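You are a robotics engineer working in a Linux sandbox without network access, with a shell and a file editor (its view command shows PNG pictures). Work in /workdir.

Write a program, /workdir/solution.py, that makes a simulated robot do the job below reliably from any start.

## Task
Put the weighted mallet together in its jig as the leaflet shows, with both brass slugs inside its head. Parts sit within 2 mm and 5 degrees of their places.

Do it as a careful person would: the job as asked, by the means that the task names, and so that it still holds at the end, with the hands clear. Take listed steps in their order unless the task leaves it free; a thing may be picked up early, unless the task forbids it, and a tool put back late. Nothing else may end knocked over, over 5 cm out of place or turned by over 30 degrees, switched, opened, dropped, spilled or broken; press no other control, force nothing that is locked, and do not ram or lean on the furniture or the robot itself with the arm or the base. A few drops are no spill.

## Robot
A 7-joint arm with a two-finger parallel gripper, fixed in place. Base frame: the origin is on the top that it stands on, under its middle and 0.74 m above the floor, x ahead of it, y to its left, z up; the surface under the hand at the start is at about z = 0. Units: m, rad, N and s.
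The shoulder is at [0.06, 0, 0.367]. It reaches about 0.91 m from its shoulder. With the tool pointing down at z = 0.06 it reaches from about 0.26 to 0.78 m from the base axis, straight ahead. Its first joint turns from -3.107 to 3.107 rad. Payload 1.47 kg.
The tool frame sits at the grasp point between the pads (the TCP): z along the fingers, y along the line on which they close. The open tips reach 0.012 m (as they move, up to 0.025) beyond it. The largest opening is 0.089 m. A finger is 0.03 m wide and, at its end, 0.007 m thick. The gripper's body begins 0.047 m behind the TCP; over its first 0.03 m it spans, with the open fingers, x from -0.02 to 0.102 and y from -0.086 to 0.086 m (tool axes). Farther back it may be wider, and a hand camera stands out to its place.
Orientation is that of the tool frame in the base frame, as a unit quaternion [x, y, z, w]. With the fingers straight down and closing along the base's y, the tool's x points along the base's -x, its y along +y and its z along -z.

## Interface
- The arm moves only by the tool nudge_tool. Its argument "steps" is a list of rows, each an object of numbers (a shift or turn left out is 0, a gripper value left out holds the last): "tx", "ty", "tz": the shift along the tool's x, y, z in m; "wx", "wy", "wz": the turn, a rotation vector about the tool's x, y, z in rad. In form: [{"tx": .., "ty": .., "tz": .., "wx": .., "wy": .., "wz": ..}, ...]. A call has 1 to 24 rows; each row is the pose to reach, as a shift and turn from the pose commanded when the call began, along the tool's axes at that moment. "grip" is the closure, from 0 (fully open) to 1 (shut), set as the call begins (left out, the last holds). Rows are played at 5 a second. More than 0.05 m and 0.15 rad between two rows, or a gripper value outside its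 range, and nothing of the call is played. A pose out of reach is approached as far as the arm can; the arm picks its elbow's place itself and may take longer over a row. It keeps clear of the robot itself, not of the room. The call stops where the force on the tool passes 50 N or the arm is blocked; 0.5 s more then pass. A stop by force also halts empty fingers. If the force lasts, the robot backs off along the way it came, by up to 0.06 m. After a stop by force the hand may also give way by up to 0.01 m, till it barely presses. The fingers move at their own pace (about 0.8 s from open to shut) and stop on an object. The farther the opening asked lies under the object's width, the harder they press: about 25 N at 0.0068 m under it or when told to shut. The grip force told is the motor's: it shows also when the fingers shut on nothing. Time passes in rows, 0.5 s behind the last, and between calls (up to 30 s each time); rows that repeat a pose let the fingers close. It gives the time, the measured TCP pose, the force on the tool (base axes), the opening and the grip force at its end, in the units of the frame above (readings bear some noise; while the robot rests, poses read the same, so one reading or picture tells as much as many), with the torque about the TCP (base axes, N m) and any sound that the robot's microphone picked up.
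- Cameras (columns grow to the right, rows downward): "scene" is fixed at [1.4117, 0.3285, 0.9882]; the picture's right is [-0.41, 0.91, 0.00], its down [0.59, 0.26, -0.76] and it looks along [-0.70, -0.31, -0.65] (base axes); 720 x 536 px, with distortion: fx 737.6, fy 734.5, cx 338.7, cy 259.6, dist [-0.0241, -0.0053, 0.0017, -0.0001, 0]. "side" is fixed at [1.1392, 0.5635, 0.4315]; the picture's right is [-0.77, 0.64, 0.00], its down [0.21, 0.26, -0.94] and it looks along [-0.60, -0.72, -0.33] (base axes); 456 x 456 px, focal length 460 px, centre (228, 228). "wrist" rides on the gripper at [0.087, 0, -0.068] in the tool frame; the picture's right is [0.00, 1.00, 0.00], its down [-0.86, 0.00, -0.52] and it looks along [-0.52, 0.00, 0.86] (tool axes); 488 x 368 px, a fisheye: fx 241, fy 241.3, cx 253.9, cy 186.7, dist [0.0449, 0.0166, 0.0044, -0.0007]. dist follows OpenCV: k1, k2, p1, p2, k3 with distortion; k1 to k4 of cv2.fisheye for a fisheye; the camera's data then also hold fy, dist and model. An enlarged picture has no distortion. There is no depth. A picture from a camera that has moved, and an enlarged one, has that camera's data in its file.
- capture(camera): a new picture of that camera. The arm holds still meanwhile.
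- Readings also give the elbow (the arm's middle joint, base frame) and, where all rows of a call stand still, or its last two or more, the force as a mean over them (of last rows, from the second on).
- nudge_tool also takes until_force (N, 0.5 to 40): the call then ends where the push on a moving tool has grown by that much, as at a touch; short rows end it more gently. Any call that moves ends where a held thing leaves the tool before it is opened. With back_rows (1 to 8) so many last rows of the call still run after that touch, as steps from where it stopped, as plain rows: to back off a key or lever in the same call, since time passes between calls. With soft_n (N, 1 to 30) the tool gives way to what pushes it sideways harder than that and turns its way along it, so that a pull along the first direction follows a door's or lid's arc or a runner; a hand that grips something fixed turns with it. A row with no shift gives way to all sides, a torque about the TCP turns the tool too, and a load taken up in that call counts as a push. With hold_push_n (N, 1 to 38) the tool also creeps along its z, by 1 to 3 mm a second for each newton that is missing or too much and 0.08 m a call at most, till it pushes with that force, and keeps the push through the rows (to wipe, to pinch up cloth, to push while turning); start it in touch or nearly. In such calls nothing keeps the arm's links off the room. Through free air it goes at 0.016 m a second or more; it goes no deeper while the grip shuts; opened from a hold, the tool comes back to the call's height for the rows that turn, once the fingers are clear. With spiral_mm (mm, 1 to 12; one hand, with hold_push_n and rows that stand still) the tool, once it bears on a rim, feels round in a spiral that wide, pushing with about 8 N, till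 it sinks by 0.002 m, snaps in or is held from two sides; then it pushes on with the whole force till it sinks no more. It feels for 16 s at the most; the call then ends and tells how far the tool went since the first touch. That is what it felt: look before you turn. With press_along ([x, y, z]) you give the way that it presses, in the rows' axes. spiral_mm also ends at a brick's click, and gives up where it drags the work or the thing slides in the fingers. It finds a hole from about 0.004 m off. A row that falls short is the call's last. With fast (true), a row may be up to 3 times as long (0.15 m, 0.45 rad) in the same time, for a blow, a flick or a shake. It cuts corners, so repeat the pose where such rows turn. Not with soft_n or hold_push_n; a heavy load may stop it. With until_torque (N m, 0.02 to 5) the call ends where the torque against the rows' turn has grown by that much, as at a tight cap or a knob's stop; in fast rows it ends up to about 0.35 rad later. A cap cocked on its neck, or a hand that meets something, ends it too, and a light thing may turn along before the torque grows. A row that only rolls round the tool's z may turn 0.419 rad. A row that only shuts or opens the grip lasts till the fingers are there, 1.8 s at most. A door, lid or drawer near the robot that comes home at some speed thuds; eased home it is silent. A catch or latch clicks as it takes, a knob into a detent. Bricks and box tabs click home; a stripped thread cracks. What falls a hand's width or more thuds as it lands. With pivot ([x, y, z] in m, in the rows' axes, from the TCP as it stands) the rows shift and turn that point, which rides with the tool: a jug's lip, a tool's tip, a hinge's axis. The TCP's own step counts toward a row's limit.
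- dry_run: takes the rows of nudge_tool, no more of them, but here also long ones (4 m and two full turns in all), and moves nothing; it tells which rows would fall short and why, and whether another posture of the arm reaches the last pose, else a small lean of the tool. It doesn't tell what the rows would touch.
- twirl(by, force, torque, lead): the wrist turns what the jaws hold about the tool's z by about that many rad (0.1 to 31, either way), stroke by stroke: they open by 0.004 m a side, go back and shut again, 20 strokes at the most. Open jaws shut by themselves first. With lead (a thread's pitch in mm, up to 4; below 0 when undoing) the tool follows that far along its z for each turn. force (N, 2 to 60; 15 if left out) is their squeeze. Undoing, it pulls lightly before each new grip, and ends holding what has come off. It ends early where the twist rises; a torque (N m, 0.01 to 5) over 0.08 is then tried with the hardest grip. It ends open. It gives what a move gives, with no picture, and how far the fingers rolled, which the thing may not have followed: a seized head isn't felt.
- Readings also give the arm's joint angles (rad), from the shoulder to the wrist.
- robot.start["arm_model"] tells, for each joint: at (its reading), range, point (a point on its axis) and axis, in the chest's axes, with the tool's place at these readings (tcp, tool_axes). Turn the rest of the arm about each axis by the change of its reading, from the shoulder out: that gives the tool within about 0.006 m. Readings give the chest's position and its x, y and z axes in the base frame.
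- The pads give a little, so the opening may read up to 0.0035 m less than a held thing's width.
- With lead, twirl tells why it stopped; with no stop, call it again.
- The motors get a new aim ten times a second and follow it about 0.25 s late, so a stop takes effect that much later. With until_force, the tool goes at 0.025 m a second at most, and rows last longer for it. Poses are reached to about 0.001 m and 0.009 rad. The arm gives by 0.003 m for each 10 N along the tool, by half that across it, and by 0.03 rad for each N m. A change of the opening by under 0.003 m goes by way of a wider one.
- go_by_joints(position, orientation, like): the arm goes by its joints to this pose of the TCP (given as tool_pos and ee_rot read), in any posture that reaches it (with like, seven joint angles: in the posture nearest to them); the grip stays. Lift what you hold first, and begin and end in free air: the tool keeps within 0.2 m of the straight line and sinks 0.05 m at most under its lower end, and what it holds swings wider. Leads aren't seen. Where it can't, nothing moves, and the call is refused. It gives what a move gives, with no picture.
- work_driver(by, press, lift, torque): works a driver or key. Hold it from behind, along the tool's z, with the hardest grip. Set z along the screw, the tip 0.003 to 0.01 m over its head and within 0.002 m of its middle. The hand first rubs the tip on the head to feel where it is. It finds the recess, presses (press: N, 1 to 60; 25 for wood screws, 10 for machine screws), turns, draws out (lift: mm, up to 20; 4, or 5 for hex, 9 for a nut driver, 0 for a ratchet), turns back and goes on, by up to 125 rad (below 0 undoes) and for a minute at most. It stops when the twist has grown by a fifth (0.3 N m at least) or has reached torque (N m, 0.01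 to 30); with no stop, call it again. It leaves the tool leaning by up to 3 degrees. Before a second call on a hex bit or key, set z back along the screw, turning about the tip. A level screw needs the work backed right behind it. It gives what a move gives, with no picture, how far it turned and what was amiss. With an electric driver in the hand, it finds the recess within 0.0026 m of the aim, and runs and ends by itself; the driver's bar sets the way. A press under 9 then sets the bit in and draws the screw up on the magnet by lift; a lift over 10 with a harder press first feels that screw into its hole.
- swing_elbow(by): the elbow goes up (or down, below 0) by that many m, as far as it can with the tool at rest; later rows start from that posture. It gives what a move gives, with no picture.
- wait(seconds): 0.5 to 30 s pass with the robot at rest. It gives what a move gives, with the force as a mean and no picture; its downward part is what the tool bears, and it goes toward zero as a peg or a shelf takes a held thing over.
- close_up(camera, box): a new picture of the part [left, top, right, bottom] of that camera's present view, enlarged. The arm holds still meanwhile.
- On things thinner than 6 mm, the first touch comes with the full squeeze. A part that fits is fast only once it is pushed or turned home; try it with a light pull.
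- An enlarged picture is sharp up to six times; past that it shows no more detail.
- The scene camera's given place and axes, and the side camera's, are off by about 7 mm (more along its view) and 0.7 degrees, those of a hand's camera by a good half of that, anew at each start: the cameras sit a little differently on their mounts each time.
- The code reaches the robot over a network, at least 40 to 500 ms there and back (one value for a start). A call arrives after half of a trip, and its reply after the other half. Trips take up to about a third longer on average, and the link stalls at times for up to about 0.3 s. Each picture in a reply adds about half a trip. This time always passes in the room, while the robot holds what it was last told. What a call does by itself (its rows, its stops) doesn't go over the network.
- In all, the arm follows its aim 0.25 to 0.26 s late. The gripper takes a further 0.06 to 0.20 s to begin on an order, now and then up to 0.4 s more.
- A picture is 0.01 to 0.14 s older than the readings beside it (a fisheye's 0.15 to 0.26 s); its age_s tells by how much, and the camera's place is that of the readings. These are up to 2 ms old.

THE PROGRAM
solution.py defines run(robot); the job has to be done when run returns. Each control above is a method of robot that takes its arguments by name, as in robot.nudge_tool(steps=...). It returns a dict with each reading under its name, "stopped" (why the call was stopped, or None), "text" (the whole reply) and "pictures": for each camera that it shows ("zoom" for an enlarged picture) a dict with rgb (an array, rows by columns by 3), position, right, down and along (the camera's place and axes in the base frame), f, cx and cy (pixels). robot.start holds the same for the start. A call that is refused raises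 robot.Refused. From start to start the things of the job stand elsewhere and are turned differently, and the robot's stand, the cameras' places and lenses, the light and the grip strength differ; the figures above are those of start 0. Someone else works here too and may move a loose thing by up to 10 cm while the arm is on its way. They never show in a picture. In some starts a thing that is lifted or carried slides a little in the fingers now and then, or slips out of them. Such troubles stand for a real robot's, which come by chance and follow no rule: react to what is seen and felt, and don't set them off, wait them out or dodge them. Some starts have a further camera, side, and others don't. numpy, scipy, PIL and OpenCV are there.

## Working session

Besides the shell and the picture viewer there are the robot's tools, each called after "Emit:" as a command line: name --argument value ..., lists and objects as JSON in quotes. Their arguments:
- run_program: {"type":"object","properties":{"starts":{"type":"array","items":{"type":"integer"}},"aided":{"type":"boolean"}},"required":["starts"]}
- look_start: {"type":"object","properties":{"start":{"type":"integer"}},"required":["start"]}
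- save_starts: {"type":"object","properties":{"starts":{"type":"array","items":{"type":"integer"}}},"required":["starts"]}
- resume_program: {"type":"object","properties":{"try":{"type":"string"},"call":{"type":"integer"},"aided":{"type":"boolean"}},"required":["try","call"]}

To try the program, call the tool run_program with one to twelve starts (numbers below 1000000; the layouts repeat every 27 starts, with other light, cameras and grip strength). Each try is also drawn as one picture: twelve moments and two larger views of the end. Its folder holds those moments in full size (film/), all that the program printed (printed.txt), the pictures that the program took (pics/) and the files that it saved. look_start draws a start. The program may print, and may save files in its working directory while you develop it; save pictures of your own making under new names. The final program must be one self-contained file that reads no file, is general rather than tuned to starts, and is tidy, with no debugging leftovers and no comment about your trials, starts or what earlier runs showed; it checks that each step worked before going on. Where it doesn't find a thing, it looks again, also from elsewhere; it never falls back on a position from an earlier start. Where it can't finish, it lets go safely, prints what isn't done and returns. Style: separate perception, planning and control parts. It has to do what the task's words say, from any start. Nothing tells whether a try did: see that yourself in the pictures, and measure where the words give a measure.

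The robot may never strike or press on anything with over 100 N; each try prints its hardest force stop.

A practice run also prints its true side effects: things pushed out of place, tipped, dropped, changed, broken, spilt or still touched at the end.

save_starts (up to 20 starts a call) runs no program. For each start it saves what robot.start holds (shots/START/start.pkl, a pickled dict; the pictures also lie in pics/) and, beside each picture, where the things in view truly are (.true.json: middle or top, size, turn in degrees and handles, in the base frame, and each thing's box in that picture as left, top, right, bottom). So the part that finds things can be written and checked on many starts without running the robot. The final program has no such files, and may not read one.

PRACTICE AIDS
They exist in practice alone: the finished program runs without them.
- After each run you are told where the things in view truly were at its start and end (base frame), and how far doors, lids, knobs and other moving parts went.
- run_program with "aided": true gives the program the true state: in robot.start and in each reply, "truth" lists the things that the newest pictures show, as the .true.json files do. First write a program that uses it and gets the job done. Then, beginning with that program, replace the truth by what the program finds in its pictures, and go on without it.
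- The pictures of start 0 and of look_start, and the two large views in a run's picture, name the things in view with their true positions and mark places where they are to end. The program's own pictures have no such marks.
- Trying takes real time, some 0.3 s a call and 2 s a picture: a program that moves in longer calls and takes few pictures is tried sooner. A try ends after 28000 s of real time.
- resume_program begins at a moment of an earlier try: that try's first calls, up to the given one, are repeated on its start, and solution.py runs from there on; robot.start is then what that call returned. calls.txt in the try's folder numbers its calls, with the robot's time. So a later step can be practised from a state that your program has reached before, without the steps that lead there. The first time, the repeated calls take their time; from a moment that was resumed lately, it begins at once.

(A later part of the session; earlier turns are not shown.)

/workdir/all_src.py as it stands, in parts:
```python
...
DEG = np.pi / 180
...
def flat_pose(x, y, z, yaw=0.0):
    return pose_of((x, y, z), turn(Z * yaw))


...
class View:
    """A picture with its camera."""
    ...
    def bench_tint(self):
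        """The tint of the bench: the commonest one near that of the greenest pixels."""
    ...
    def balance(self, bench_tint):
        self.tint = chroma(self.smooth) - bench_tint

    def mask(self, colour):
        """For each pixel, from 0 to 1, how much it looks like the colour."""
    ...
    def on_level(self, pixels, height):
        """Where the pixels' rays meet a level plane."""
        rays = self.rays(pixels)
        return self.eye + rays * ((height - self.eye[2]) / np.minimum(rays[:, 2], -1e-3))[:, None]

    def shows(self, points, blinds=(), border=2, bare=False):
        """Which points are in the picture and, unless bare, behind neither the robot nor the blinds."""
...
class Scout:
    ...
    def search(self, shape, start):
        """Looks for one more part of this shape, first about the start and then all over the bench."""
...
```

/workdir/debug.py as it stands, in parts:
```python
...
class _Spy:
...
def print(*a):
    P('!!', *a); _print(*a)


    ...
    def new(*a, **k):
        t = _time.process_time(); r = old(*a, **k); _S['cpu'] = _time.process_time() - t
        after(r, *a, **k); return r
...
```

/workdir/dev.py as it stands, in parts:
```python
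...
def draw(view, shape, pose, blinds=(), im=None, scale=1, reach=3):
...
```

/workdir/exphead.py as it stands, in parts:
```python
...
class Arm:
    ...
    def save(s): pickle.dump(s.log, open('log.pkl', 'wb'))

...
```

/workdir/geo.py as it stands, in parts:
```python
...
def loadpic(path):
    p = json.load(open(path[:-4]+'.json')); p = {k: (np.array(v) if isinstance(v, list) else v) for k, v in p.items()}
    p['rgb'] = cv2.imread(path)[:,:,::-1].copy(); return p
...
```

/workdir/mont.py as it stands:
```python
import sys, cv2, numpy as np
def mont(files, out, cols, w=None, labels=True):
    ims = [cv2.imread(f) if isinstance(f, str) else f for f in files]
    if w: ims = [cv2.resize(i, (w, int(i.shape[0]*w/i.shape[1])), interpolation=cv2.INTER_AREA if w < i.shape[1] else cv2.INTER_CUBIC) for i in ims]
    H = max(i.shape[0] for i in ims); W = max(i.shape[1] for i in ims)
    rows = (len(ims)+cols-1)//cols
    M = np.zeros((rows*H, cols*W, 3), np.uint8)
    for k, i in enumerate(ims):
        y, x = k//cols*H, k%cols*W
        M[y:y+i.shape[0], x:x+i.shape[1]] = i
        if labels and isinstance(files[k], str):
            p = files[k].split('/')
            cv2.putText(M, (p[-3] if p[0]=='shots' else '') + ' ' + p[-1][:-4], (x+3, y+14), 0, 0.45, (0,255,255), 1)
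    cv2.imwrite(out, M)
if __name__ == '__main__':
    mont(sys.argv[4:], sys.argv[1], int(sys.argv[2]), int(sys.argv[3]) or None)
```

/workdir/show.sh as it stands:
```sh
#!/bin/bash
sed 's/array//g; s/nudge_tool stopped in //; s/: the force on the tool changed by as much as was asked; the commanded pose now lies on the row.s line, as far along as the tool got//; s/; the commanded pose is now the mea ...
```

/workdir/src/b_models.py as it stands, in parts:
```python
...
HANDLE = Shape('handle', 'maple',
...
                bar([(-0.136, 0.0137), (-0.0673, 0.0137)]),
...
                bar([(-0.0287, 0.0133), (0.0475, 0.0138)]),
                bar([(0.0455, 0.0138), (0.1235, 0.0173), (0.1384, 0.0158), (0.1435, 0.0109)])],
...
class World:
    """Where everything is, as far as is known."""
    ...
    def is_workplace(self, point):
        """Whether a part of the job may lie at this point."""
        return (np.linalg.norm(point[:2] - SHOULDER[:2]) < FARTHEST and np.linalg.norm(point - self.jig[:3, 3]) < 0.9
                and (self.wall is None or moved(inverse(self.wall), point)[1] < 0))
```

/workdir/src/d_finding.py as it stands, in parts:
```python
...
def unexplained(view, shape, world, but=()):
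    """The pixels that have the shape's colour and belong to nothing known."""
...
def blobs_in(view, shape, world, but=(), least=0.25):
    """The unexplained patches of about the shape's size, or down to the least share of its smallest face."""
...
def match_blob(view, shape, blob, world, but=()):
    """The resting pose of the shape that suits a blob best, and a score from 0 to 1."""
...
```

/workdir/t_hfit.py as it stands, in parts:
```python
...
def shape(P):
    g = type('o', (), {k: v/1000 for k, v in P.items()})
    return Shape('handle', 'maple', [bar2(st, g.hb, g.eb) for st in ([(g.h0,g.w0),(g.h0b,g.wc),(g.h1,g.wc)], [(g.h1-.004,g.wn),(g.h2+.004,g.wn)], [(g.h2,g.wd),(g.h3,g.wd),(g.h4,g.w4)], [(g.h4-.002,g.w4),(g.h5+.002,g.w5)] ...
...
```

```bash
cd /workdir && cat relog.py; cat build.sh; cat src/c_vision.py | sed -n 1,175p; grep -n "HANDLE" src/b_models.py
```

```text
from dev import *
import os
class Run:
    def __init__(s, name):
        s.dir = f'/workdir/runs/{name}'; s.log = pickle.load(open(s.dir + '/log.pkl', 'rb'))
        s.meta = {f: json.load(open(f[:-4] + '.json')) for f in sorted(glob.glob(s.dir + '/pics/*.png')) if os.path.exists(f[:-4] + '.json')}
    def views(s, e):
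        out = []
        for given, pose, blinds, focal in e['views']:
            f = min(s.meta, key=lambda f: np.linalg.norm(np.array(s.meta[f]['position']) - given[:3, 3]) + np.linalg.norm(np.array(s.meta[f]['along']) - given[:3, 2]) + abs(s.meta[f]['f'] - focal[0]) * 1e-3)
            v = View(loadpic(f), blinds=[Box(*b) for b in blinds]); v.pose = pose; v.balance(e['tint']); v.file = f; v.is_enlarged = 'zoom' in f; v.camera = 'wrist'
            out.append(v)
        return out
SH = {s.name: s for s in (CHEEK, CORE, DOWEL, SLUG, HANDLE, STOPS, RACK)}
def picfile(run, n):
    calls = [int(l.split()[0]) for l in open(f'/workdir/runs/{run}/calls.txt') if l.split()[-1] in ('capture', 'close_up')]
    files = [f for f in sorted(glob.glob(f'/workdir/runs/{run}/pics/*.png'), key=lambda f: int(os.path.basename(f).split('_')[0])) if not os.path.basename(f).startswith('000_')]
    assert len(calls) == len(files), (len(calls), len(files))
    return files[max(k for k, c in enumerate(calls) if c <= n)]
def pic(run, n): return cv2.imread(picfile(run, n))
#!/bin/bash
# build.sh [final]
cd /workdir; python3 - "$1" <<'P'
import glob, sys
s = '\n\n\n'.join(open(f).read().strip('\n') for f in sorted(glob.glob('src/*.py'))) + '\n'
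if sys.argv[1] != 'final': s += open('debug.py').read().replace('DROPS = 0.0', 'DROPS = ' + (sys.argv[1] or '0'))
compile(s, 'solution.py', 'exec'); open('solution.py', 'w').write(s); print(s.count('\n'), 'lines')
P

# =============================================================================
# Perception: pictures, and fitting the outline of a model to them
# =============================================================================

# Colours as log(R/G) and log(B/G), taken relative to the green of the bench.
COLOURS = {'bench': (0.0, 0.0), 'grey': (0.10, 0.06), 'maple': (0.21, -0.18), 'brass': (0.25, -0.52),
           'walnut': (0.35, -0.11), 'red': (0.68, -0.16), 'blue': (-0.33, 0.36)}


def chroma(rgb):
    log = np.log(np.asarray(rgb, np.float32) + 4)
    return np.stack([log[..., 0] - log[..., 1], log[..., 2] - log[..., 1]], -1)


def tint_distance(tint, colour):
    """How far the tints are from a colour; one that is only deeper than the colour counts as near."""
    own = np.array(COLOURS[colour], np.float32)
    if colour in ('red', 'blue', 'brass'):
        tint = tint / np.maximum(tint @ own / (own @ own), 1)[..., None]
    return np.hypot(tint[..., 0] - own[0], tint[..., 1] - own[1])


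def likeness(tint, colour):
    """From 0 to 1: how much nearer these tints are to one colour than to the others."""
    own = tint_distance(tint, colour)
    other = np.minimum.reduce([tint_distance(tint, name) for name in COLOURS if name != colour])
    return np.clip(0.5 + (other - own) / (other + own + 1e-6), 0, 1)


class View:
    """A picture with its camera."""

    def __init__(self, picture, correction=np.eye(4), blinds=(), doubt=0.025):
        self.doubt = doubt      # how far off a place on the bench may be seen
        self.rgb = np.asarray(picture['rgb'], np.float32)
        self.height, self.width = self.rgb.shape[:2]
        axes = np.column_stack([picture['right'], picture['down'], picture['along']])
        self.given_pose = pose_of(picture['position'], Rotation.from_matrix(axes).as_matrix())
        self.pose = correction @ self.given_pose
        self.focal = np.array([picture['f'], picture.get('fy', picture['f'])], float)
        self.centre = np.array([picture['cx'], picture['cy']], float)
        self.model, self.dist = picture.get('model'), np.array(picture.get('dist', ()), float)
        self.blinds = list(blinds)
        self.smooth = cv2.GaussianBlur(self.rgb, (0, 0), 0.7)
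        self.camera, self.is_enlarged, self.tint = None, False, None
        self._masks = {}

    @property
    def eye(self):
        return self.pose[:3, 3]

    def bench_tint(self):
        """The tint of the bench: the commonest one near that of the greenest pixels."""
        tint = chroma(self.smooth[::3, ::3]).reshape(-1, 2)
        tint = tint[(self.smooth[::3, ::3, 1].ravel() > 45) & (np.abs(tint).max(1) < 0.3)]
        green = -(2 * tint[:, 0] + tint[:, 1])
        middle = np.median(tint[green >= np.percentile(green, 85)], 0)
        for _ in range(6):
            middle = np.median(tint[np.linalg.norm(tint - middle, axis=1) < 0.06], 0)
        return middle

    def balance(self, bench_tint):
        self.tint = chroma(self.smooth) - bench_tint

    def mask(self, colour):
        """For each pixel, from 0 to 1, how much it looks like the colour."""
        if colour not in self._masks:
            light = self.smooth.mean(2)
            if colour == 'paper':
                bench = np.median(light[self.mask('bench') > 0.7])
                mask = (tint_distance(self.tint, 'grey') < 0.11) * np.clip(2.5 * (light / bench - 1.15), 0, 1)
            elif colour == 'yellowish':
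                mask = np.minimum(self.mask('brass') + self.mask('maple'), 1)
            elif colour == 'gleaming':
                mask = np.maximum(self.mask('yellowish'), self.smooth.min(2) > 200)
            else:
                mask = likeness(self.tint, colour) * (light > 14)
            self._masks[colour] = mask.astype(np.float32)
        return self._masks[colour]

    def pixels(self, local):
        """Pixels of points that are given in the camera's frame."""
        if self.model == 'fisheye':
            radius = np.maximum(np.hypot(local[:, 0], local[:, 1]), 1e-9)
            angle = np.arctan2(radius, local[:, 2])
            bent = angle * np.polyval(np.r_[self.dist[::-1], 1], np.minimum(angle, 1.5) ** 2)
            plane = local[:, :2] * (bent / radius)[:, None]
        else:
            plane = local[:, :2] / np.maximum(local[:, 2:], 1e-4)
            if len(self.dist):
                k1, k2, p1, p2, k3 = self.dist
                x, y = plane.T
                r2 = np.minimum(x * x + y * y, 1.5)
                radial = 1 + r2 * (k1 + r2 * (k2 + r2 * k3))
                plane = np.column_stack([x * radial + 2 * p1 * x * y + p2 * (r2 + 2 * x * x),
                                         y * radial + p1 * (r2 + 2 * y * y) + 2 * p2 * x * y])
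        return plane * self.focal + self.centre

    def project(self, points):
        return self.pixels(moved(inverse(self.pose), np.atleast_2d(points)))

    def rays(self, pixels):
        plane = ((np.atleast_2d(pixels) - self.centre) / self.focal).reshape(-1, 1, 2).astype(float)
        if self.model == 'fisheye':
            plane = cv2.fisheye.undistortPoints(plane, np.eye(3), self.dist)
        elif len(self.dist):
            plane = cv2.undistortPoints(plane, np.eye(3), self.dist)
        return unit(np.c_[plane.reshape(-1, 2), np.ones(len(plane))]) @ self.pose[:3, :3].T

    def on_level(self, pixels, height):
        """Where the pixels' rays meet a level plane."""
        rays = self.rays(pixels)
        return self.eye + rays * ((height - self.eye[2]) / np.minimum(rays[:, 2], -1e-3))[:, None]

    def shows(self, points, blinds=(), border=2, bare=False):
        """Which points are in the picture and, unless bare, behind neither the robot nor the blinds."""
        points = np.atleast_2d(points)
        u, v = self.project(points).T
        seen = (u > border) & (v > border) & (u < self.width - 1 - border) & (v < self.height - 1 - border)
        seen &= unit(points - self.eye) @ self.pose[:3, 2] > 0.45
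        if seen.any() and not bare:
            seen[seen] = ~hidden(self.eye, points[seen], self.blinds + list(blinds))
        return seen

    @staticmethod
    def sample(image, pixels):
        """The image's values at a two-dimensional array of pixels."""
        pixels = pixels.astype(np.float32)
        return cv2.remap(image, pixels[..., 0], pixels[..., 1], cv2.INTER_LINEAR, borderMode=cv2.BORDER_REPLICATE)

    def looks(self, points, colour):
        """From 0 to 1, how much the picture has the colour at each point."""
        u, v = np.round(self.project(points)).astype(int).T
        return self.mask(colour)[np.clip(v, 0, self.height - 1), np.clip(u, 0, self.width - 1)]

    def silhouette(self, pieces):
        """The pixels that convex pieces cover, each given by its corners."""
        image = np.zeros((self.height, self.width), np.uint8)
        for corners in pieces:
            hull = cv2.convexHull(np.clip(self.project(corners), -3000, 3000).astype(np.float32))
            cv2.fillConvexPoly(image, np.round(hull * 8).astype(np.int32), 1, shift=3)
        return image > 0


@dataclass
class Outline:
    """Points on the edges of a model that a view should show."""
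    points: np.ndarray      # in the model's frame
    pixels: np.ndarray
    normals: np.ndarray     # in the picture, pointing off the material
    is_rim: np.ndarray
    links: np.ndarray       # the two corners that each point lies between, and how far along


def _walk(ring, pixels, spacing):
    """Even steps round a closed ring of corners: rows of (corner, next corner, share of the way)."""
    following = np.roll(ring, -1)
    lengths = np.minimum(np.linalg.norm(pixels[following] - pixels[ring], axis=1), 2000)
    ends = np.cumsum(lengths)
    count = max(int(ends[-1] / spacing), 12)
    along = (np.arange(count) + 0.5) * ends[-1] / count
    edge = np.minimum(np.searchsorted(ends, along), len(ring) - 1)
    return np.column_stack([ring[edge], following[edge], 1 - (ends[edge] - along) / np.maximum(lengths[edge], 1e-9)])


def _depth_inside(polygon, points):
    """How deep points lie in a convex polygon that runs counterclockwise."""
    edges = unit(np.roll(polygon, -1, 0) - polygon)
    offset = points[:, None] - polygon
    return (edges[:, 0] * offset[..., 1] - edges[:, 1] * offset[..., 0]).min(1)


def outline_of(shape, pose, view, blinds=(), spacing=6.0):
    to_camera = inverse(view.pose) @ pose
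    corners = moved(to_camera, shape.corners)
116:HANDLE = Shape('handle', 'maple',
123:PART_COUNTS = {CHEEK: 2, DOWEL: 4, CORE: 2, SLUG: 2, HANDLE: 1}
```

```bash
cd /workdir && for d in runs/0[12]*_start* runs/03*_start*; do [ -f $d/dbg.txt ] && ./show.sh $(basename $d) 400 | grep -oE '\+(handle|cheek|core|slug|dowel)[^+]*' | python3 -c "
import sys,re
for l in sys.stdin:
    m=re.search(r'e ?(-?[\d.]+) (-?[\d.]+) (-?[\d.]+)',l.split(' ',1)[1] if ' ' in l else '')
    if m and max(abs(float(x)) for x in m.groups())>25: print('$d',l.strip())
"; done
```

```text
runs/017_start16 +dowel0.297 0.11LYING e-10.6 59.2 -7.1
runs/017_start16 +dowel0.378 0.11LYING e69.9 58.7 -5.2
runs/029_start36 +handle0.336 0.305LYING e-3.6 15.3 33.
runs/034_start66 +handle0.704 -0.602 e 360.6 -1156. -0.
runs/034_start66 +handle0.21 0.784 e-132.6 230.3 0.
```

```bash
cd /workdir && cat dev.py; sed -n 110,248p src/b_models.py; python3 -c "
from PIL import Image
d='runs/034_start66/pics/'
n=['005_wrist','006_zoom','007_zoom','008_zoom','009_zoom','011_zoom','012_zoom','013_zoom','014_zoom','015_zoom','016_zoom']
ims=[Image.open(d+x+'.png').convert('RGB') for x in n]
W=Image.new('RGB',(1600,1100))
for i,im in enumerate(ims):
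    im.thumbnail((400,366)); W.paste(im,((i%4)*400,(i//4)*366))
W.save('v/tv.png')"
```

```text
import glob, json, pickle, sys, time
SRC = ''.join(open(f).read() + '\n\n' for f in sorted(glob.glob('/workdir/src/*.py')))
exec(compile(SRC, '/workdir/all_src.py', 'exec')); open('/workdir/all_src.py', 'w').write(SRC)
from geo import loadpic, load
from mont import mont
np.set_printoptions(precision=4, suppress=True, linewidth=200)
def draw(view, shape, pose, blinds=(), im=None, scale=1, reach=3):
    if im is None: im = cv2.resize(view.rgb[:,:,::-1].astype(np.uint8), None, fx=scale, fy=scale, interpolation=cv2.INTER_CUBIC)
    o = outline_of(shape, pose, view, blinds)
    if not len(o.points): return im
    off, found = find_edges(view, o, shape.colour, reach)
    for p, d, f in zip(o.pixels, off, found):
        cv2.circle(im, tuple(int(round(c)) for c in ((p+0.5)*scale-0.5)*4), 4, (0,255,0) if f and abs(d) < 1.5 else (0,0,255), -1, cv2.LINE_AA, 2)
    return im
CORE = Shape('core', 'red', [block((-0.028, -0.024, -0.012), (0.028, 0.024, 0.012))],
             [(-HOLE_X, 0, 0.0053), (HOLE_X, 0, 0.0053), (0, 0, 0.0094)], turns=HALF_TURNS, lies=[X, Y])
DOWEL = Shape('dowel', 'maple', [rod(0.005, 0.056, 0.0013)], boxes=[post(0, 0, 0.005, -0.027, 0.027)],
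              turns=ROD_TURNS, lies=[Y])
SLUG = Shape('slug', 'brass', [rod(0.009, 0.023, 0.001)], boxes=[post(0, 0, 0.009, -0.009, 0.009)],
             turns=ROD_TURNS, lies=[Y], haze=0.00025)
HANDLE = Shape('handle', 'maple',
               [bar([(-0.1435, 0.0163), (-0.1404, 0.0188), (-0.131, 0.0188)]),
                bar([(-0.136, 0.0137), (-0.0673, 0.0137)]),
                bar([(-0.0721, 0.0187), (-0.0617, 0.0187), (-0.0267, 0.0133)]),
                bar([(-0.0287, 0.0133), (0.0475, 0.0138)]),
                bar([(0.0455, 0.0138), (0.1235, 0.0173), (0.1384, 0.0158), (0.1435, 0.0109)])],
               turns=HALF_TURNS[:2], lies=[X], waist=(0.287, 0.0274, 0.024))
PART_COUNTS = {CHEEK: 2, DOWEL: 4, CORE: 2, SLUG: 2, HANDLE: 1}

# The leaflet is a board that leans back on a foot, facing its frame's -y.
BOARD_POSE = pose_of((0, -0.0945, 0.001), turn(X * 60 * DEG))
BOARD = Box.between((-0.21, 0, -0.002), (0.21, 0.304, 0.002)).at(BOARD_POSE)
LEAFLET = Shape('leaflet', 'grey', [BOARD.corners()],
                boxes=[BOARD, Box.between((-0.21, -0.0965, 0), (0.21, 0.0965, 0.004)),
                       Box.between((-0.17, 0, 0), (0.17, 0.09, 0.16))])
LEAFLET_TOP = BOARD.corners()[:, 2].max()
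WALL = Box.between((-2, 0, -0.1), (2, 0.3, 2))

# The robot's own stand: plate, pedestal, pole and the column of the arm.
SHOULDER = np.array([0.06, 0, 0.367])
FARTHEST = 0.93     # nothing beyond this distance from the shoulder belongs to the job
STAND = [Box.between((-0.135, -0.135, 0.065), (0.135, 0.21, 0.1)),
         Box.between((-0.075, -0.075, 0), (0.075, 0.075, 0.02), 0.035),
         post(-0.1, 0.17, 0.045, 0.1, 0.13), post(-0.1, 0.17, 0.03, 0.1, 1.5),
         post(0.06, 0, 0.063, 0.1, 0.42)]

# The hand, in the tool's frame.
CAMERA_MOUNT = pose_of((0.0866, 0, -0.0673), np.column_stack([Y, unit((-0.8557, 0, -0.5175)),
                                                              unit((-0.5175, 0, 0.8557))]))
FULL_OPENING = 0.089
PAD_HALF_WIDTH, PAD_LENGTH, PAD_THICKNESS = 0.015, 0.037, 0.007


def tip_reach(opening):
    """How far the finger tips reach beyond the TCP; they swing on links 55 mm long."""
    return np.sqrt(0.055 ** 2 - (opening / 2 - 0.009) ** 2) - 0.03


def hand_blinds(opening):
    """Boxes round what the hand hides from its own camera."""
    half, tip = opening / 2, tip_reach(opening)
    boxes = [Box.between((-0.025, -0.09, -0.15), (0.021, 0.09, -0.046))]
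    for side in (-1, 1):
        boxes += [Box.between((-0.016, side * (half - 0.0006), -0.05), (0.016, side * (half + 0.008), tip + 0.001)),
                  Box.between((-0.01, side * half, -0.05), (0.01, side * (half + 0.015), tip - 0.008)),
                  Box.between((-0.015, side * half * 0.6, -0.05), (0.015, side * (half + 0.035), tip - 0.04))]
    return boxes


@dataclass(eq=False)
class Thing:
    shape: Shape
    pose: np.ndarray
    doubt: float = 0.0      # how far off the pose may be

    @property
    def position(self):
        return self.pose[:3, 3]

    def boxes(self):
        return self.shape.boxes_at(self.pose)


@dataclass
class Berth:
    """A place of a part, and how far the part has to rise straight up to be free of it."""
    pose: np.ndarray
    rise: float = 0.008

    @property
    def is_tipped(self):
        """Whether a part that is let go here will topple."""
        return np.abs(self.pose[2, :3]).max() < 0.9


class World:
    """Where everything is, as far as is known."""

    def __init__(self):
        self.jig = self.leaflet = self.wall = None
        self.backdrop_doubt = 0.05
        self.cruise_level = LEAFLET_TOP + 0.02      # the hand and what it carries travel above this
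        self.rack = None
        self.loose = []
        self.built = []
        self.gone = []          # parts that are no longer where they were seen
        self.fallen = None      # a part that has left the hand and may lie anyhow, as it was last known

    def fixtures(self):
        return STOPS.boxes_at(self.jig) + JIG_PLATE.boxes_at(self.jig) if self.jig is not None else []

    def backdrop(self):
        boxes = LEAFLET.boxes_at(self.leaflet) if self.leaflet is not None else []
        return boxes + ([WALL.at(self.wall)] if self.wall is not None else [])

    def things(self, but=()):
        return [thing for thing in self.loose + self.built + [self.rack] if thing and thing not in but]

    def blinds(self, but=()):
        """What may hide something from a camera."""
        return self.backdrop() + self.fixtures() + [box for thing in self.things(but) for box in thing.boxes()]

    def loose_of(self, shape):
        return [thing for thing in self.loose if thing.shape is shape]

    def missing(self, shape):
        return PART_COUNTS[shape] - sum(thing.shape is shape for thing in self.loose + self.built)

    def floor_under(self, point):
        """The level of the bench, or of the jig's plate, at this point."""
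        on_jig = self.jig is not None and JIG_PLATE.boxes_at(self.jig)[0].distance(np.r_[point[:2], 0.005]) < 0
        return JIG_TOP if on_jig else 0.0

    def is_racked(self, thing):
        return (thing.shape is DOWEL and self.rack is not None and abs(thing.pose[2, 2]) > 0.9
                and self.rack.boxes()[0].distance(thing.position) < 0.018)

    def companions(self, thing):
        """The thing and those that move with it."""
        racked = [other for other in self.loose if self.is_racked(other)]
        return racked + [self.rack] if self.rack and thing in racked + [self.rack] else [thing]

    def forget(self, thing):
        """Strikes out a thing that is not where it was thought to be."""
        gone = self.companions(thing)
        self.gone += [other for other in self.loose if other in gone]
        self.loose = [other for other in self.loose if other not in gone]
        self.rack = None if self.rack in gone else self.rack

    def is_workplace(self, point):
        """Whether a part of the job may lie at this point."""
        return (np.linalg.norm(point[:2] - SHOULDER[:2]) < FARTHEST and np.linalg.norm(point - self.jig[:3, 3]) < 0.9
                and (self.wall is None or moved(inverse(self.wall), point)[1] < 0))
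```

View /workdir/v/tv.png

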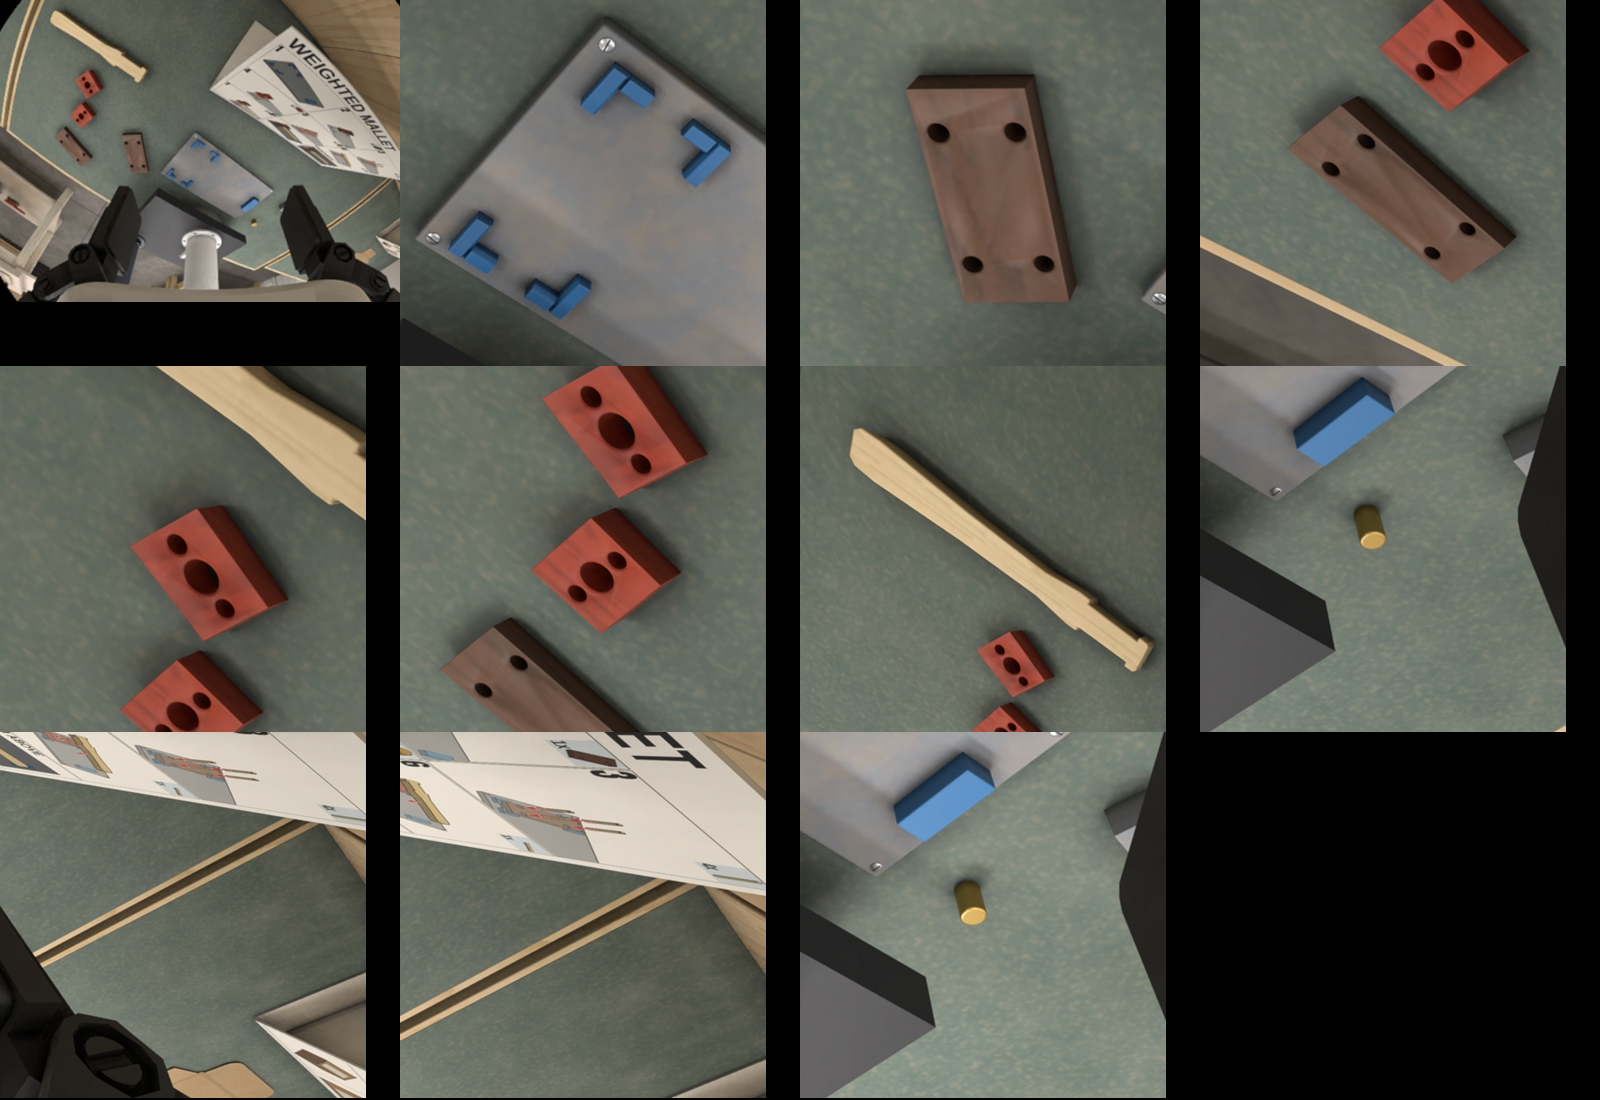

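```bash
cd /workdir && cat > t_h66.py <<'P'
from relog import *
d='/workdir/runs/034_start66/pics/'
def V(n, tint=None):
    v=View(loadpic(d+n+'.png')); v.is_enlarged='zoom' in n; v.camera='wrist'
    t = v.bench_tint() if tint is None else tint
    v.balance(t); v.t=t
    return v
w=World(); w.jig=flat_pose(0.2248,0.1702,0,-89.75*DEG)
wide=V('005_wrist'); side=V('400_side')
ims=[]
for n,t in (('005_wrist',wide.t),('012_zoom',wide.t),('014_zoom',wide.t),('015_zoom',wide.t),('400_side',side.t),('401_zoom',side.t)):
    v=V(n,t)
    im=v.rgb[:,:,::-1].astype(np.uint8).copy()
    m=unexplained(v,HANDLE,w); im[m>0]=(im[m>0]*0.5+np.array([0,0,127])).astype(np.uint8)
    for b in blobs_in(v,HANDLE,w):
        p,s=match_blob(v,HANDLE,b,w)
        print(n,b.place,round(b.area*1e4,1),round(s,2),None if p is None else (p[:3,3],p[:3,0]))
        if p is not None: im=draw(v,HANDLE,p,im=im)
    ims.append(im)
W=np.zeros((920,1500,3),np.uint8)
for i,im in enumerate(ims): W[(i//3)*460:(i//3)*460+im.shape[0],(i%3)*500:(i%3)*500+im.shape[1]]=im[:460]
cv2.imwrite('v/tv.png',W)
P
python3 t_h66.py
```

```text
005_wrist [0.1553 0.765  0.012 ] 221.8 0.0 None
005_wrist [0.3455 0.5448 0.012 ] 127.0 0.87 (array([0.3452, 0.5528, 0.012 ]), array([-0.0298,  0.9996, -0.    ]))
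005_wrist [ 0.5212 -0.471   0.012 ] 100.0 0.55 (array([ 0.5222, -0.462 ,  0.012 ]), array([0.9998, 0.0188, 0.    ]))
005_wrist [ 0.6862 -0.5525  0.012 ] 10.2 0.0 None
005_wrist [-0.3847  0.6838  0.012 ] 5.1 0.0 None
005_wrist [-0.0085  0.2884  0.012 ] 3.1 0.0 None
005_wrist [ 0.3548 -0.2155  0.012 ] 17.5 0.0 None
005_wrist [-0.032   0.2677  0.012 ] 3.4 0.0 None
005_wrist [-0.5043  0.6802  0.012 ] 5.9 0.0 None
005_wrist [-0.1128  0.2626  0.012 ] 11.2 0.0 None
005_wrist [ 0.1603 -0.1692  0.012 ] 2.7 0.0 None
005_wrist [-0.2408  0.2386  0.012 ] 3.9 0.0 None
005_wrist [ 0.3164 -0.4332  0.012 ] 2.7 0.0 None
005_wrist [ 0.0504 -0.4736  0.012 ] 32.9 0.0 None
005_wrist [-0.4884 -0.2416  0.012 ] 81.2 0.0 None
014_zoom [ 0.5545 -0.1921  0.012 ] 7.9 0.0 None
014_zoom [ 0.5256 -0.4788  0.012 ] 213.2 0.51 (array([ 0.5025, -0.4861,  0.012 ]), array([ 1.    , -0.0054,  0.    ]))
014_zoom [ 0.6908 -0.5626  0.012 ] 48.6 0.0 None
015_zoom [ 0.7535 -0.3536  0.012 ] 49.5 0.93 (array([ 0.7541, -0.346 ,  0.0188]), array([ 0.152 , -0.9884,  0.    ]))
015_zoom [ 0.5545 -0.1931  0.012 ] 7.9 0.0 None
015_zoom [ 0.5466 -0.4763  0.012 ] 185.1 0.54 (array([ 0.523 , -0.4857,  0.012 ]), array([-1.    , -0.0097,  0.    ]))
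015_zoom [ 0.6924 -0.577   0.012 ] 74.6 0.41 (array([ 0.6973, -0.5877,  0.0188]), array([-0.002,  1.   , -0.   ]))
400_side [-0.0632 -0.6646  0.012 ] 47.7 0.78 (array([-0.0655, -0.7165,  0.012 ]), array([ 0.0049,  1.    , -0.    ]))
400_side [ 0.081  -0.5343  0.012 ] 10.6 0.0 None
400_side [ 0.5723 -0.2019  0.012 ] 6.9 0.0 None
400_side [ 0.5649 -0.0707  0.012 ] 7.0 0.0 None
400_side [-0.1217 -0.1475  0.012 ] 3.1 0.0 None
400_side [-0.1263 -0.0415  0.012 ] 6.6 0.0 None
400_side [-0.1178  0.4334  0.012 ] 127.5 0.45 (array([-0.122 ,  0.3748,  0.012 ]), array([-0.0084,  1.    ,  0.    ]))
400_side [0.3548 0.5749 0.012 ] 114.7 0.91 (array([0.3468, 0.5522, 0.0188]), array([-0.0378,  0.9993, -0.    ]))
400_side [0.195  0.7794 0.012 ] 87.4 0.86 (array([0.2048, 0.7839, 0.012 ]), array([-1.    ,  0.0084,  0.    ]))
401_zoom [0.3506 0.6155 0.012 ] 73.5 0.98 (array([0.3536, 0.549 , 0.012 ]), array([-0.0375,  0.9993,  0.    ]))
401_zoom [0.1964 0.7801 0.012 ] 84.9 0.75 (array([0.1969, 0.7841, 0.012 ]), array([0.9999, 0.0157, 0.    ]))Traceback (most recent call last):
  File "/workdir/t_h66.py", line 21, in <module>
    for i,im in enumerate(ims): W[(i//3)*460:(i//3)*460+im.shape[0],(i%3)*500:(i%3)*500+im.shape[1]]=im[:460]
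                                ~^^^^^^^^^^^^^^^^^^^^^^^^^^^^^^^^^^^^^^^^^^^^^^^^^^^^^^^^^^^^^^^^^^^
ValueError: could not broadcast input array from shape (460,488,3) into shape (488,488,3)
```

View /workdir/v/tv.png

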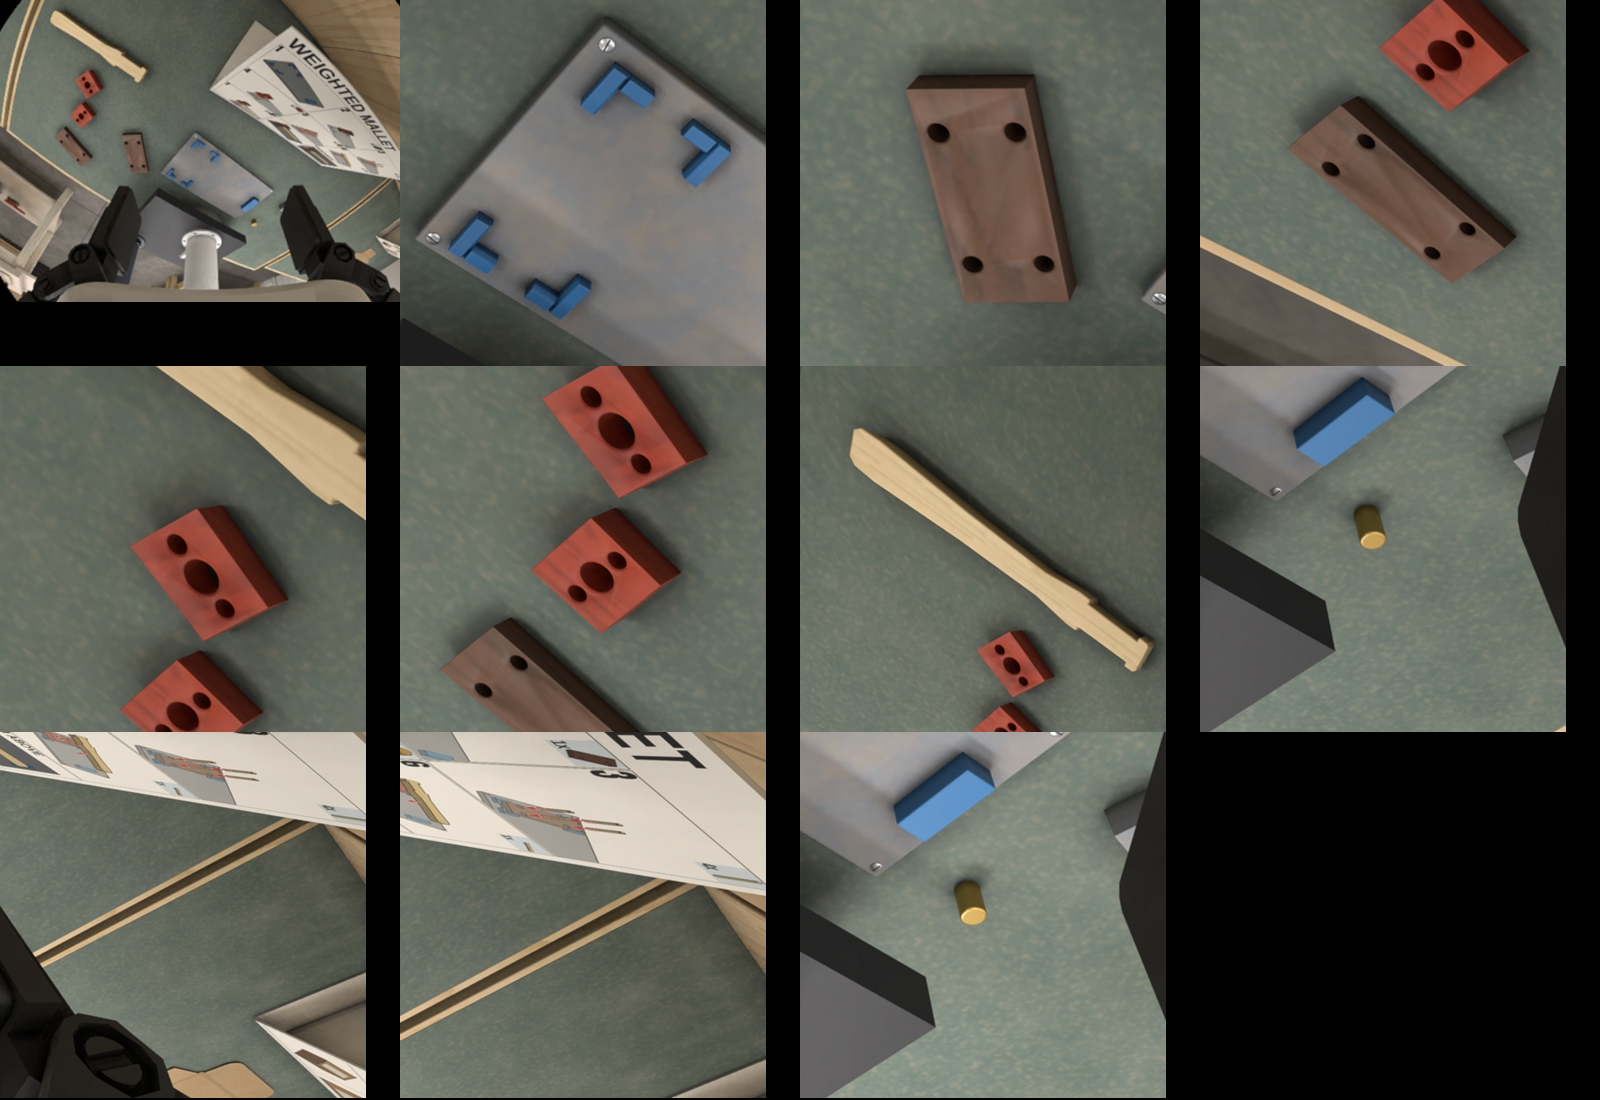

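```bash
cd /workdir && sed -i 's/^for i,im in enumerate(ims): W.*/for i,im in enumerate(ims): im=im[:460]; W[(i\/\/3)*460:(i\/\/3)*460+im.shape[0],(i%3)*500:(i%3)*500+im.shape[1]]=im/' t_h66.py && cat >> t_h66.py <<'P'
v=V('012_zoom',wide.t)
m=unexplained(v,HANDLE,w)
_, labels, sizes, _ = cv2.connectedComponentsWithStats(m, connectivity=4)
print(sizes, (v.mask('maple')>0.55).sum(), v.focal, v.eye)
faces=np.prod(HANDLE.size)/HANDLE.size; print(faces, 1.8*np.linalg.norm(faces))
for k in range(1,len(sizes)):
    pixels = np.argwhere(labels == k)[::sizes[k, 4] // 200 + 1, ::-1]
    place = np.median(v.on_level(pixels, 0.012), 0); print(place, sizes[k,4]*(np.linalg.norm(place - v.eye) / v.focal[0]) ** 2, w.is_workplace(place), v.shows(place))
P
python3 t_h66.py | tail -8
```

```text
[0.3622 0.4714 0.012 ] 1.0185452072321877e-06 True [ True]
[0.3623 0.4701 0.012 ] 2.0340137259693018e-06 True [ True]
[0.3625 0.4671 0.012 ] 4.054075669814641e-06 True [ True]
[0.3626 0.4653 0.012 ] 1.0115791874835791e-06 True [ True]
[0.3637 0.4413 0.012 ] 9.873599498381763e-07 True [ True]
[0.3636 0.4372 0.012 ] 1.4761637293703705e-05 True [ True]
[0.3642 0.4302 0.012 ] 9.779567463535613e-07 True [ True]
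[0.3651 0.4279 0.012 ] 4.875935188708677e-06 True [ True]
```

View /workdir/v/tv.png

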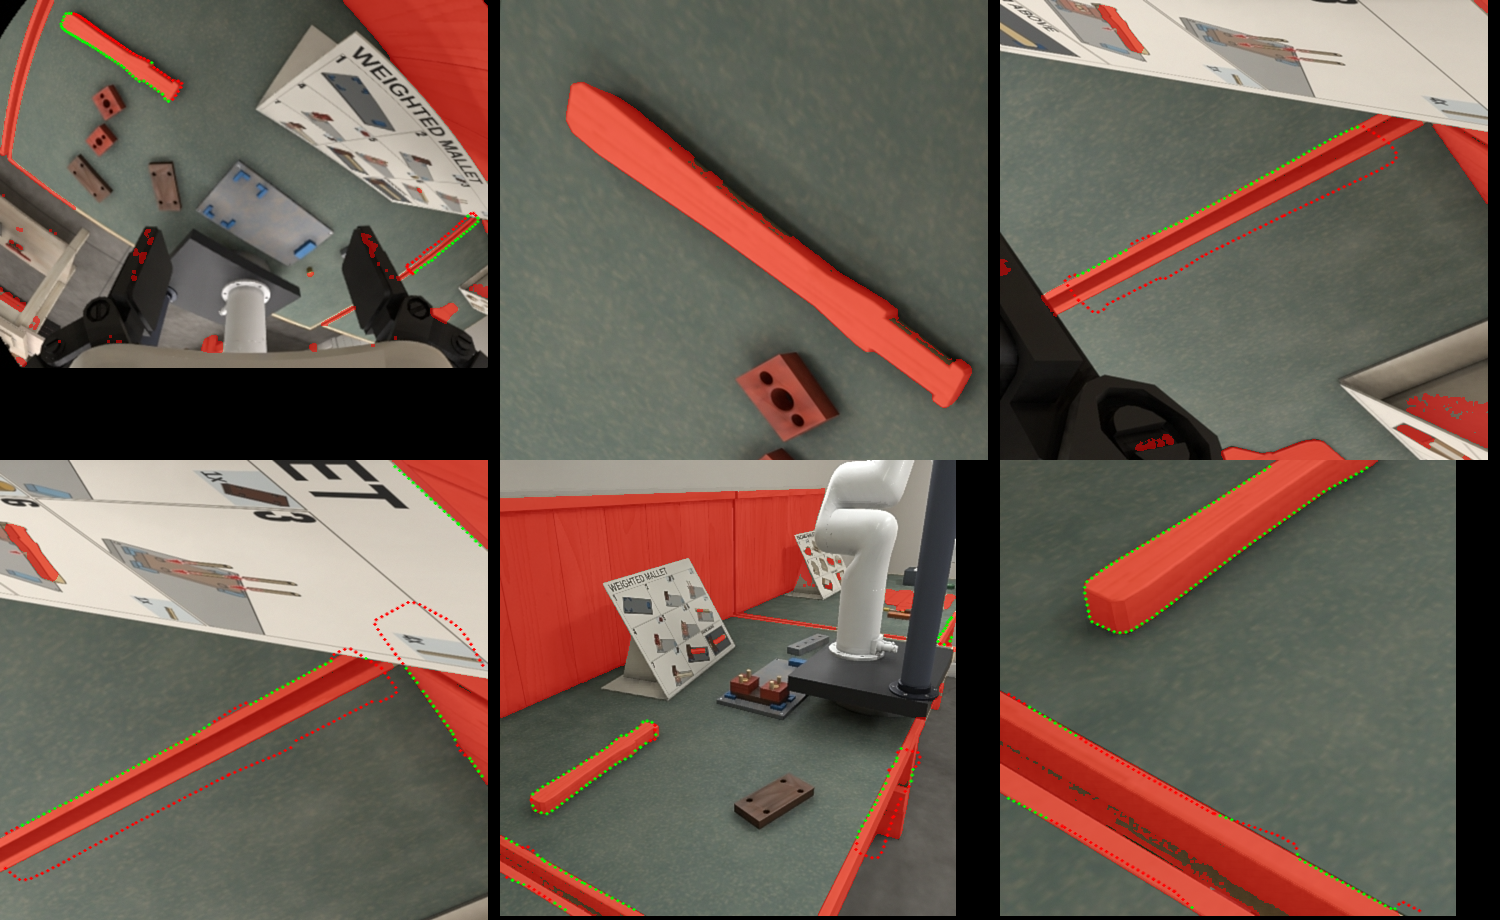

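```bash
cd /workdir && python3 t_h66.py | sed -n '32,48p'
```

```text
401_zoom [0.3506 0.6155 0.012 ] 73.5 0.98 (array([0.3536, 0.549 , 0.012 ]), array([-0.0375,  0.9993,  0.    ]))
401_zoom [0.1964 0.7801 0.012 ] 84.9 0.75 (array([0.1969, 0.7841, 0.012 ]), array([0.9999, 0.0157, 0.    ]))
[[     0      0    488    488 215341]
 [    66     82    406    326  22772]
 [   400    323      1      1      1]
 [   401    324      1      1      1]
 [   402    325      2      1      2]
 [   405    327      3      2      4]
 [   408    329      1      1      1]
 [   435    349      1      1      1]
 [   436    350      8      6     15]
 [   447    358      1      1      1]
 [   448    358      4      2      5]] 23411 [490.1 490.1] [0.494  0.3387 0.4699]
[0.0009 0.0069 0.0108] 0.02310101144383076
[0.3448 0.5872 0.012 ] 0.02784390744846302 True [ True]
[0.3623 0.4723 0.012 ] 1.0194590799594514e-06 True [ True]
[0.3622 0.4714 0.012 ] 1.0185452072321877e-06 True [ True]
```

```bash
cd /workdir && cat runs/034_start66/pics/012_zoom.json; echo; cat runs/034_start66/pics/005_wrist.json; grep -n "focal" src/*.py
```

```text
{"position": [0.494, 0.3387, 0.4699], "right": [0.6467, -0.7628, 0.0032], "down": [-0.6557, -0.5538, 0.5132], "along": [-0.3897, -0.334, -0.8582], "f": 490.1, "cx": 631.2, "cy": 596.0, "age_s": 0.246}
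{"position": [0.494, 0.3386, 0.4699], "right": [0.6467, -0.7628, 0.0032], "down": [-0.6557, -0.5538, 0.5132], "along": [-0.3897, -0.334, -0.8582], "f": 241.0, "cx": 253.9, "cy": 186.7, "fy": 241.3, "dist": [0.0449, 0.0166, 0.0044, -0.0007], "model": "fisheye", "age_s": 0.254}src/c_vision.py:40:        self.focal = np.array([picture['f'], picture.get('fy', picture['f'])], float)
src/c_vision.py:97:        return plane * self.focal + self.centre
src/c_vision.py:103:        plane = ((np.atleast_2d(pixels) - self.centre) / self.focal).reshape(-1, 1, 2).astype(float)
src/c_vision.py:176:    flat = corners[:, :2] / np.maximum(corners[:, 2:], 0.004) * view.focal[0]
src/c_vision.py:195:    beside = local[:, :2] / np.maximum(local[:, 2:], 0.004) * view.focal[0] + 1.5 * normals
src/c_vision.py:251:            per_metre = view.focal[0] / np.linalg.norm(fit.pose[:3, 3] - view.eye)
src/d_finding.py:138:    radius = cv2.resize(width / 2 * view.focal[0] / distances, mask.shape[::-1])
src/d_finding.py:150:        area = sizes[k, 4] * (np.linalg.norm(place - view.eye) / view.focal[0]) ** 2
src/d_finding.py:301:        pixel_size = np.linalg.norm(place - view.eye) / view.focal[0]
src/e_eyes.py:52:        half = np.max(high - low) / 2 + margin * lens.focal[0] / np.linalg.norm(points.mean(0) - lens.eye)
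src/e_eyes.py:129:        if thing.shape.size.min() * view.focal[0] / distance < 9 or seen < 0.4:
```

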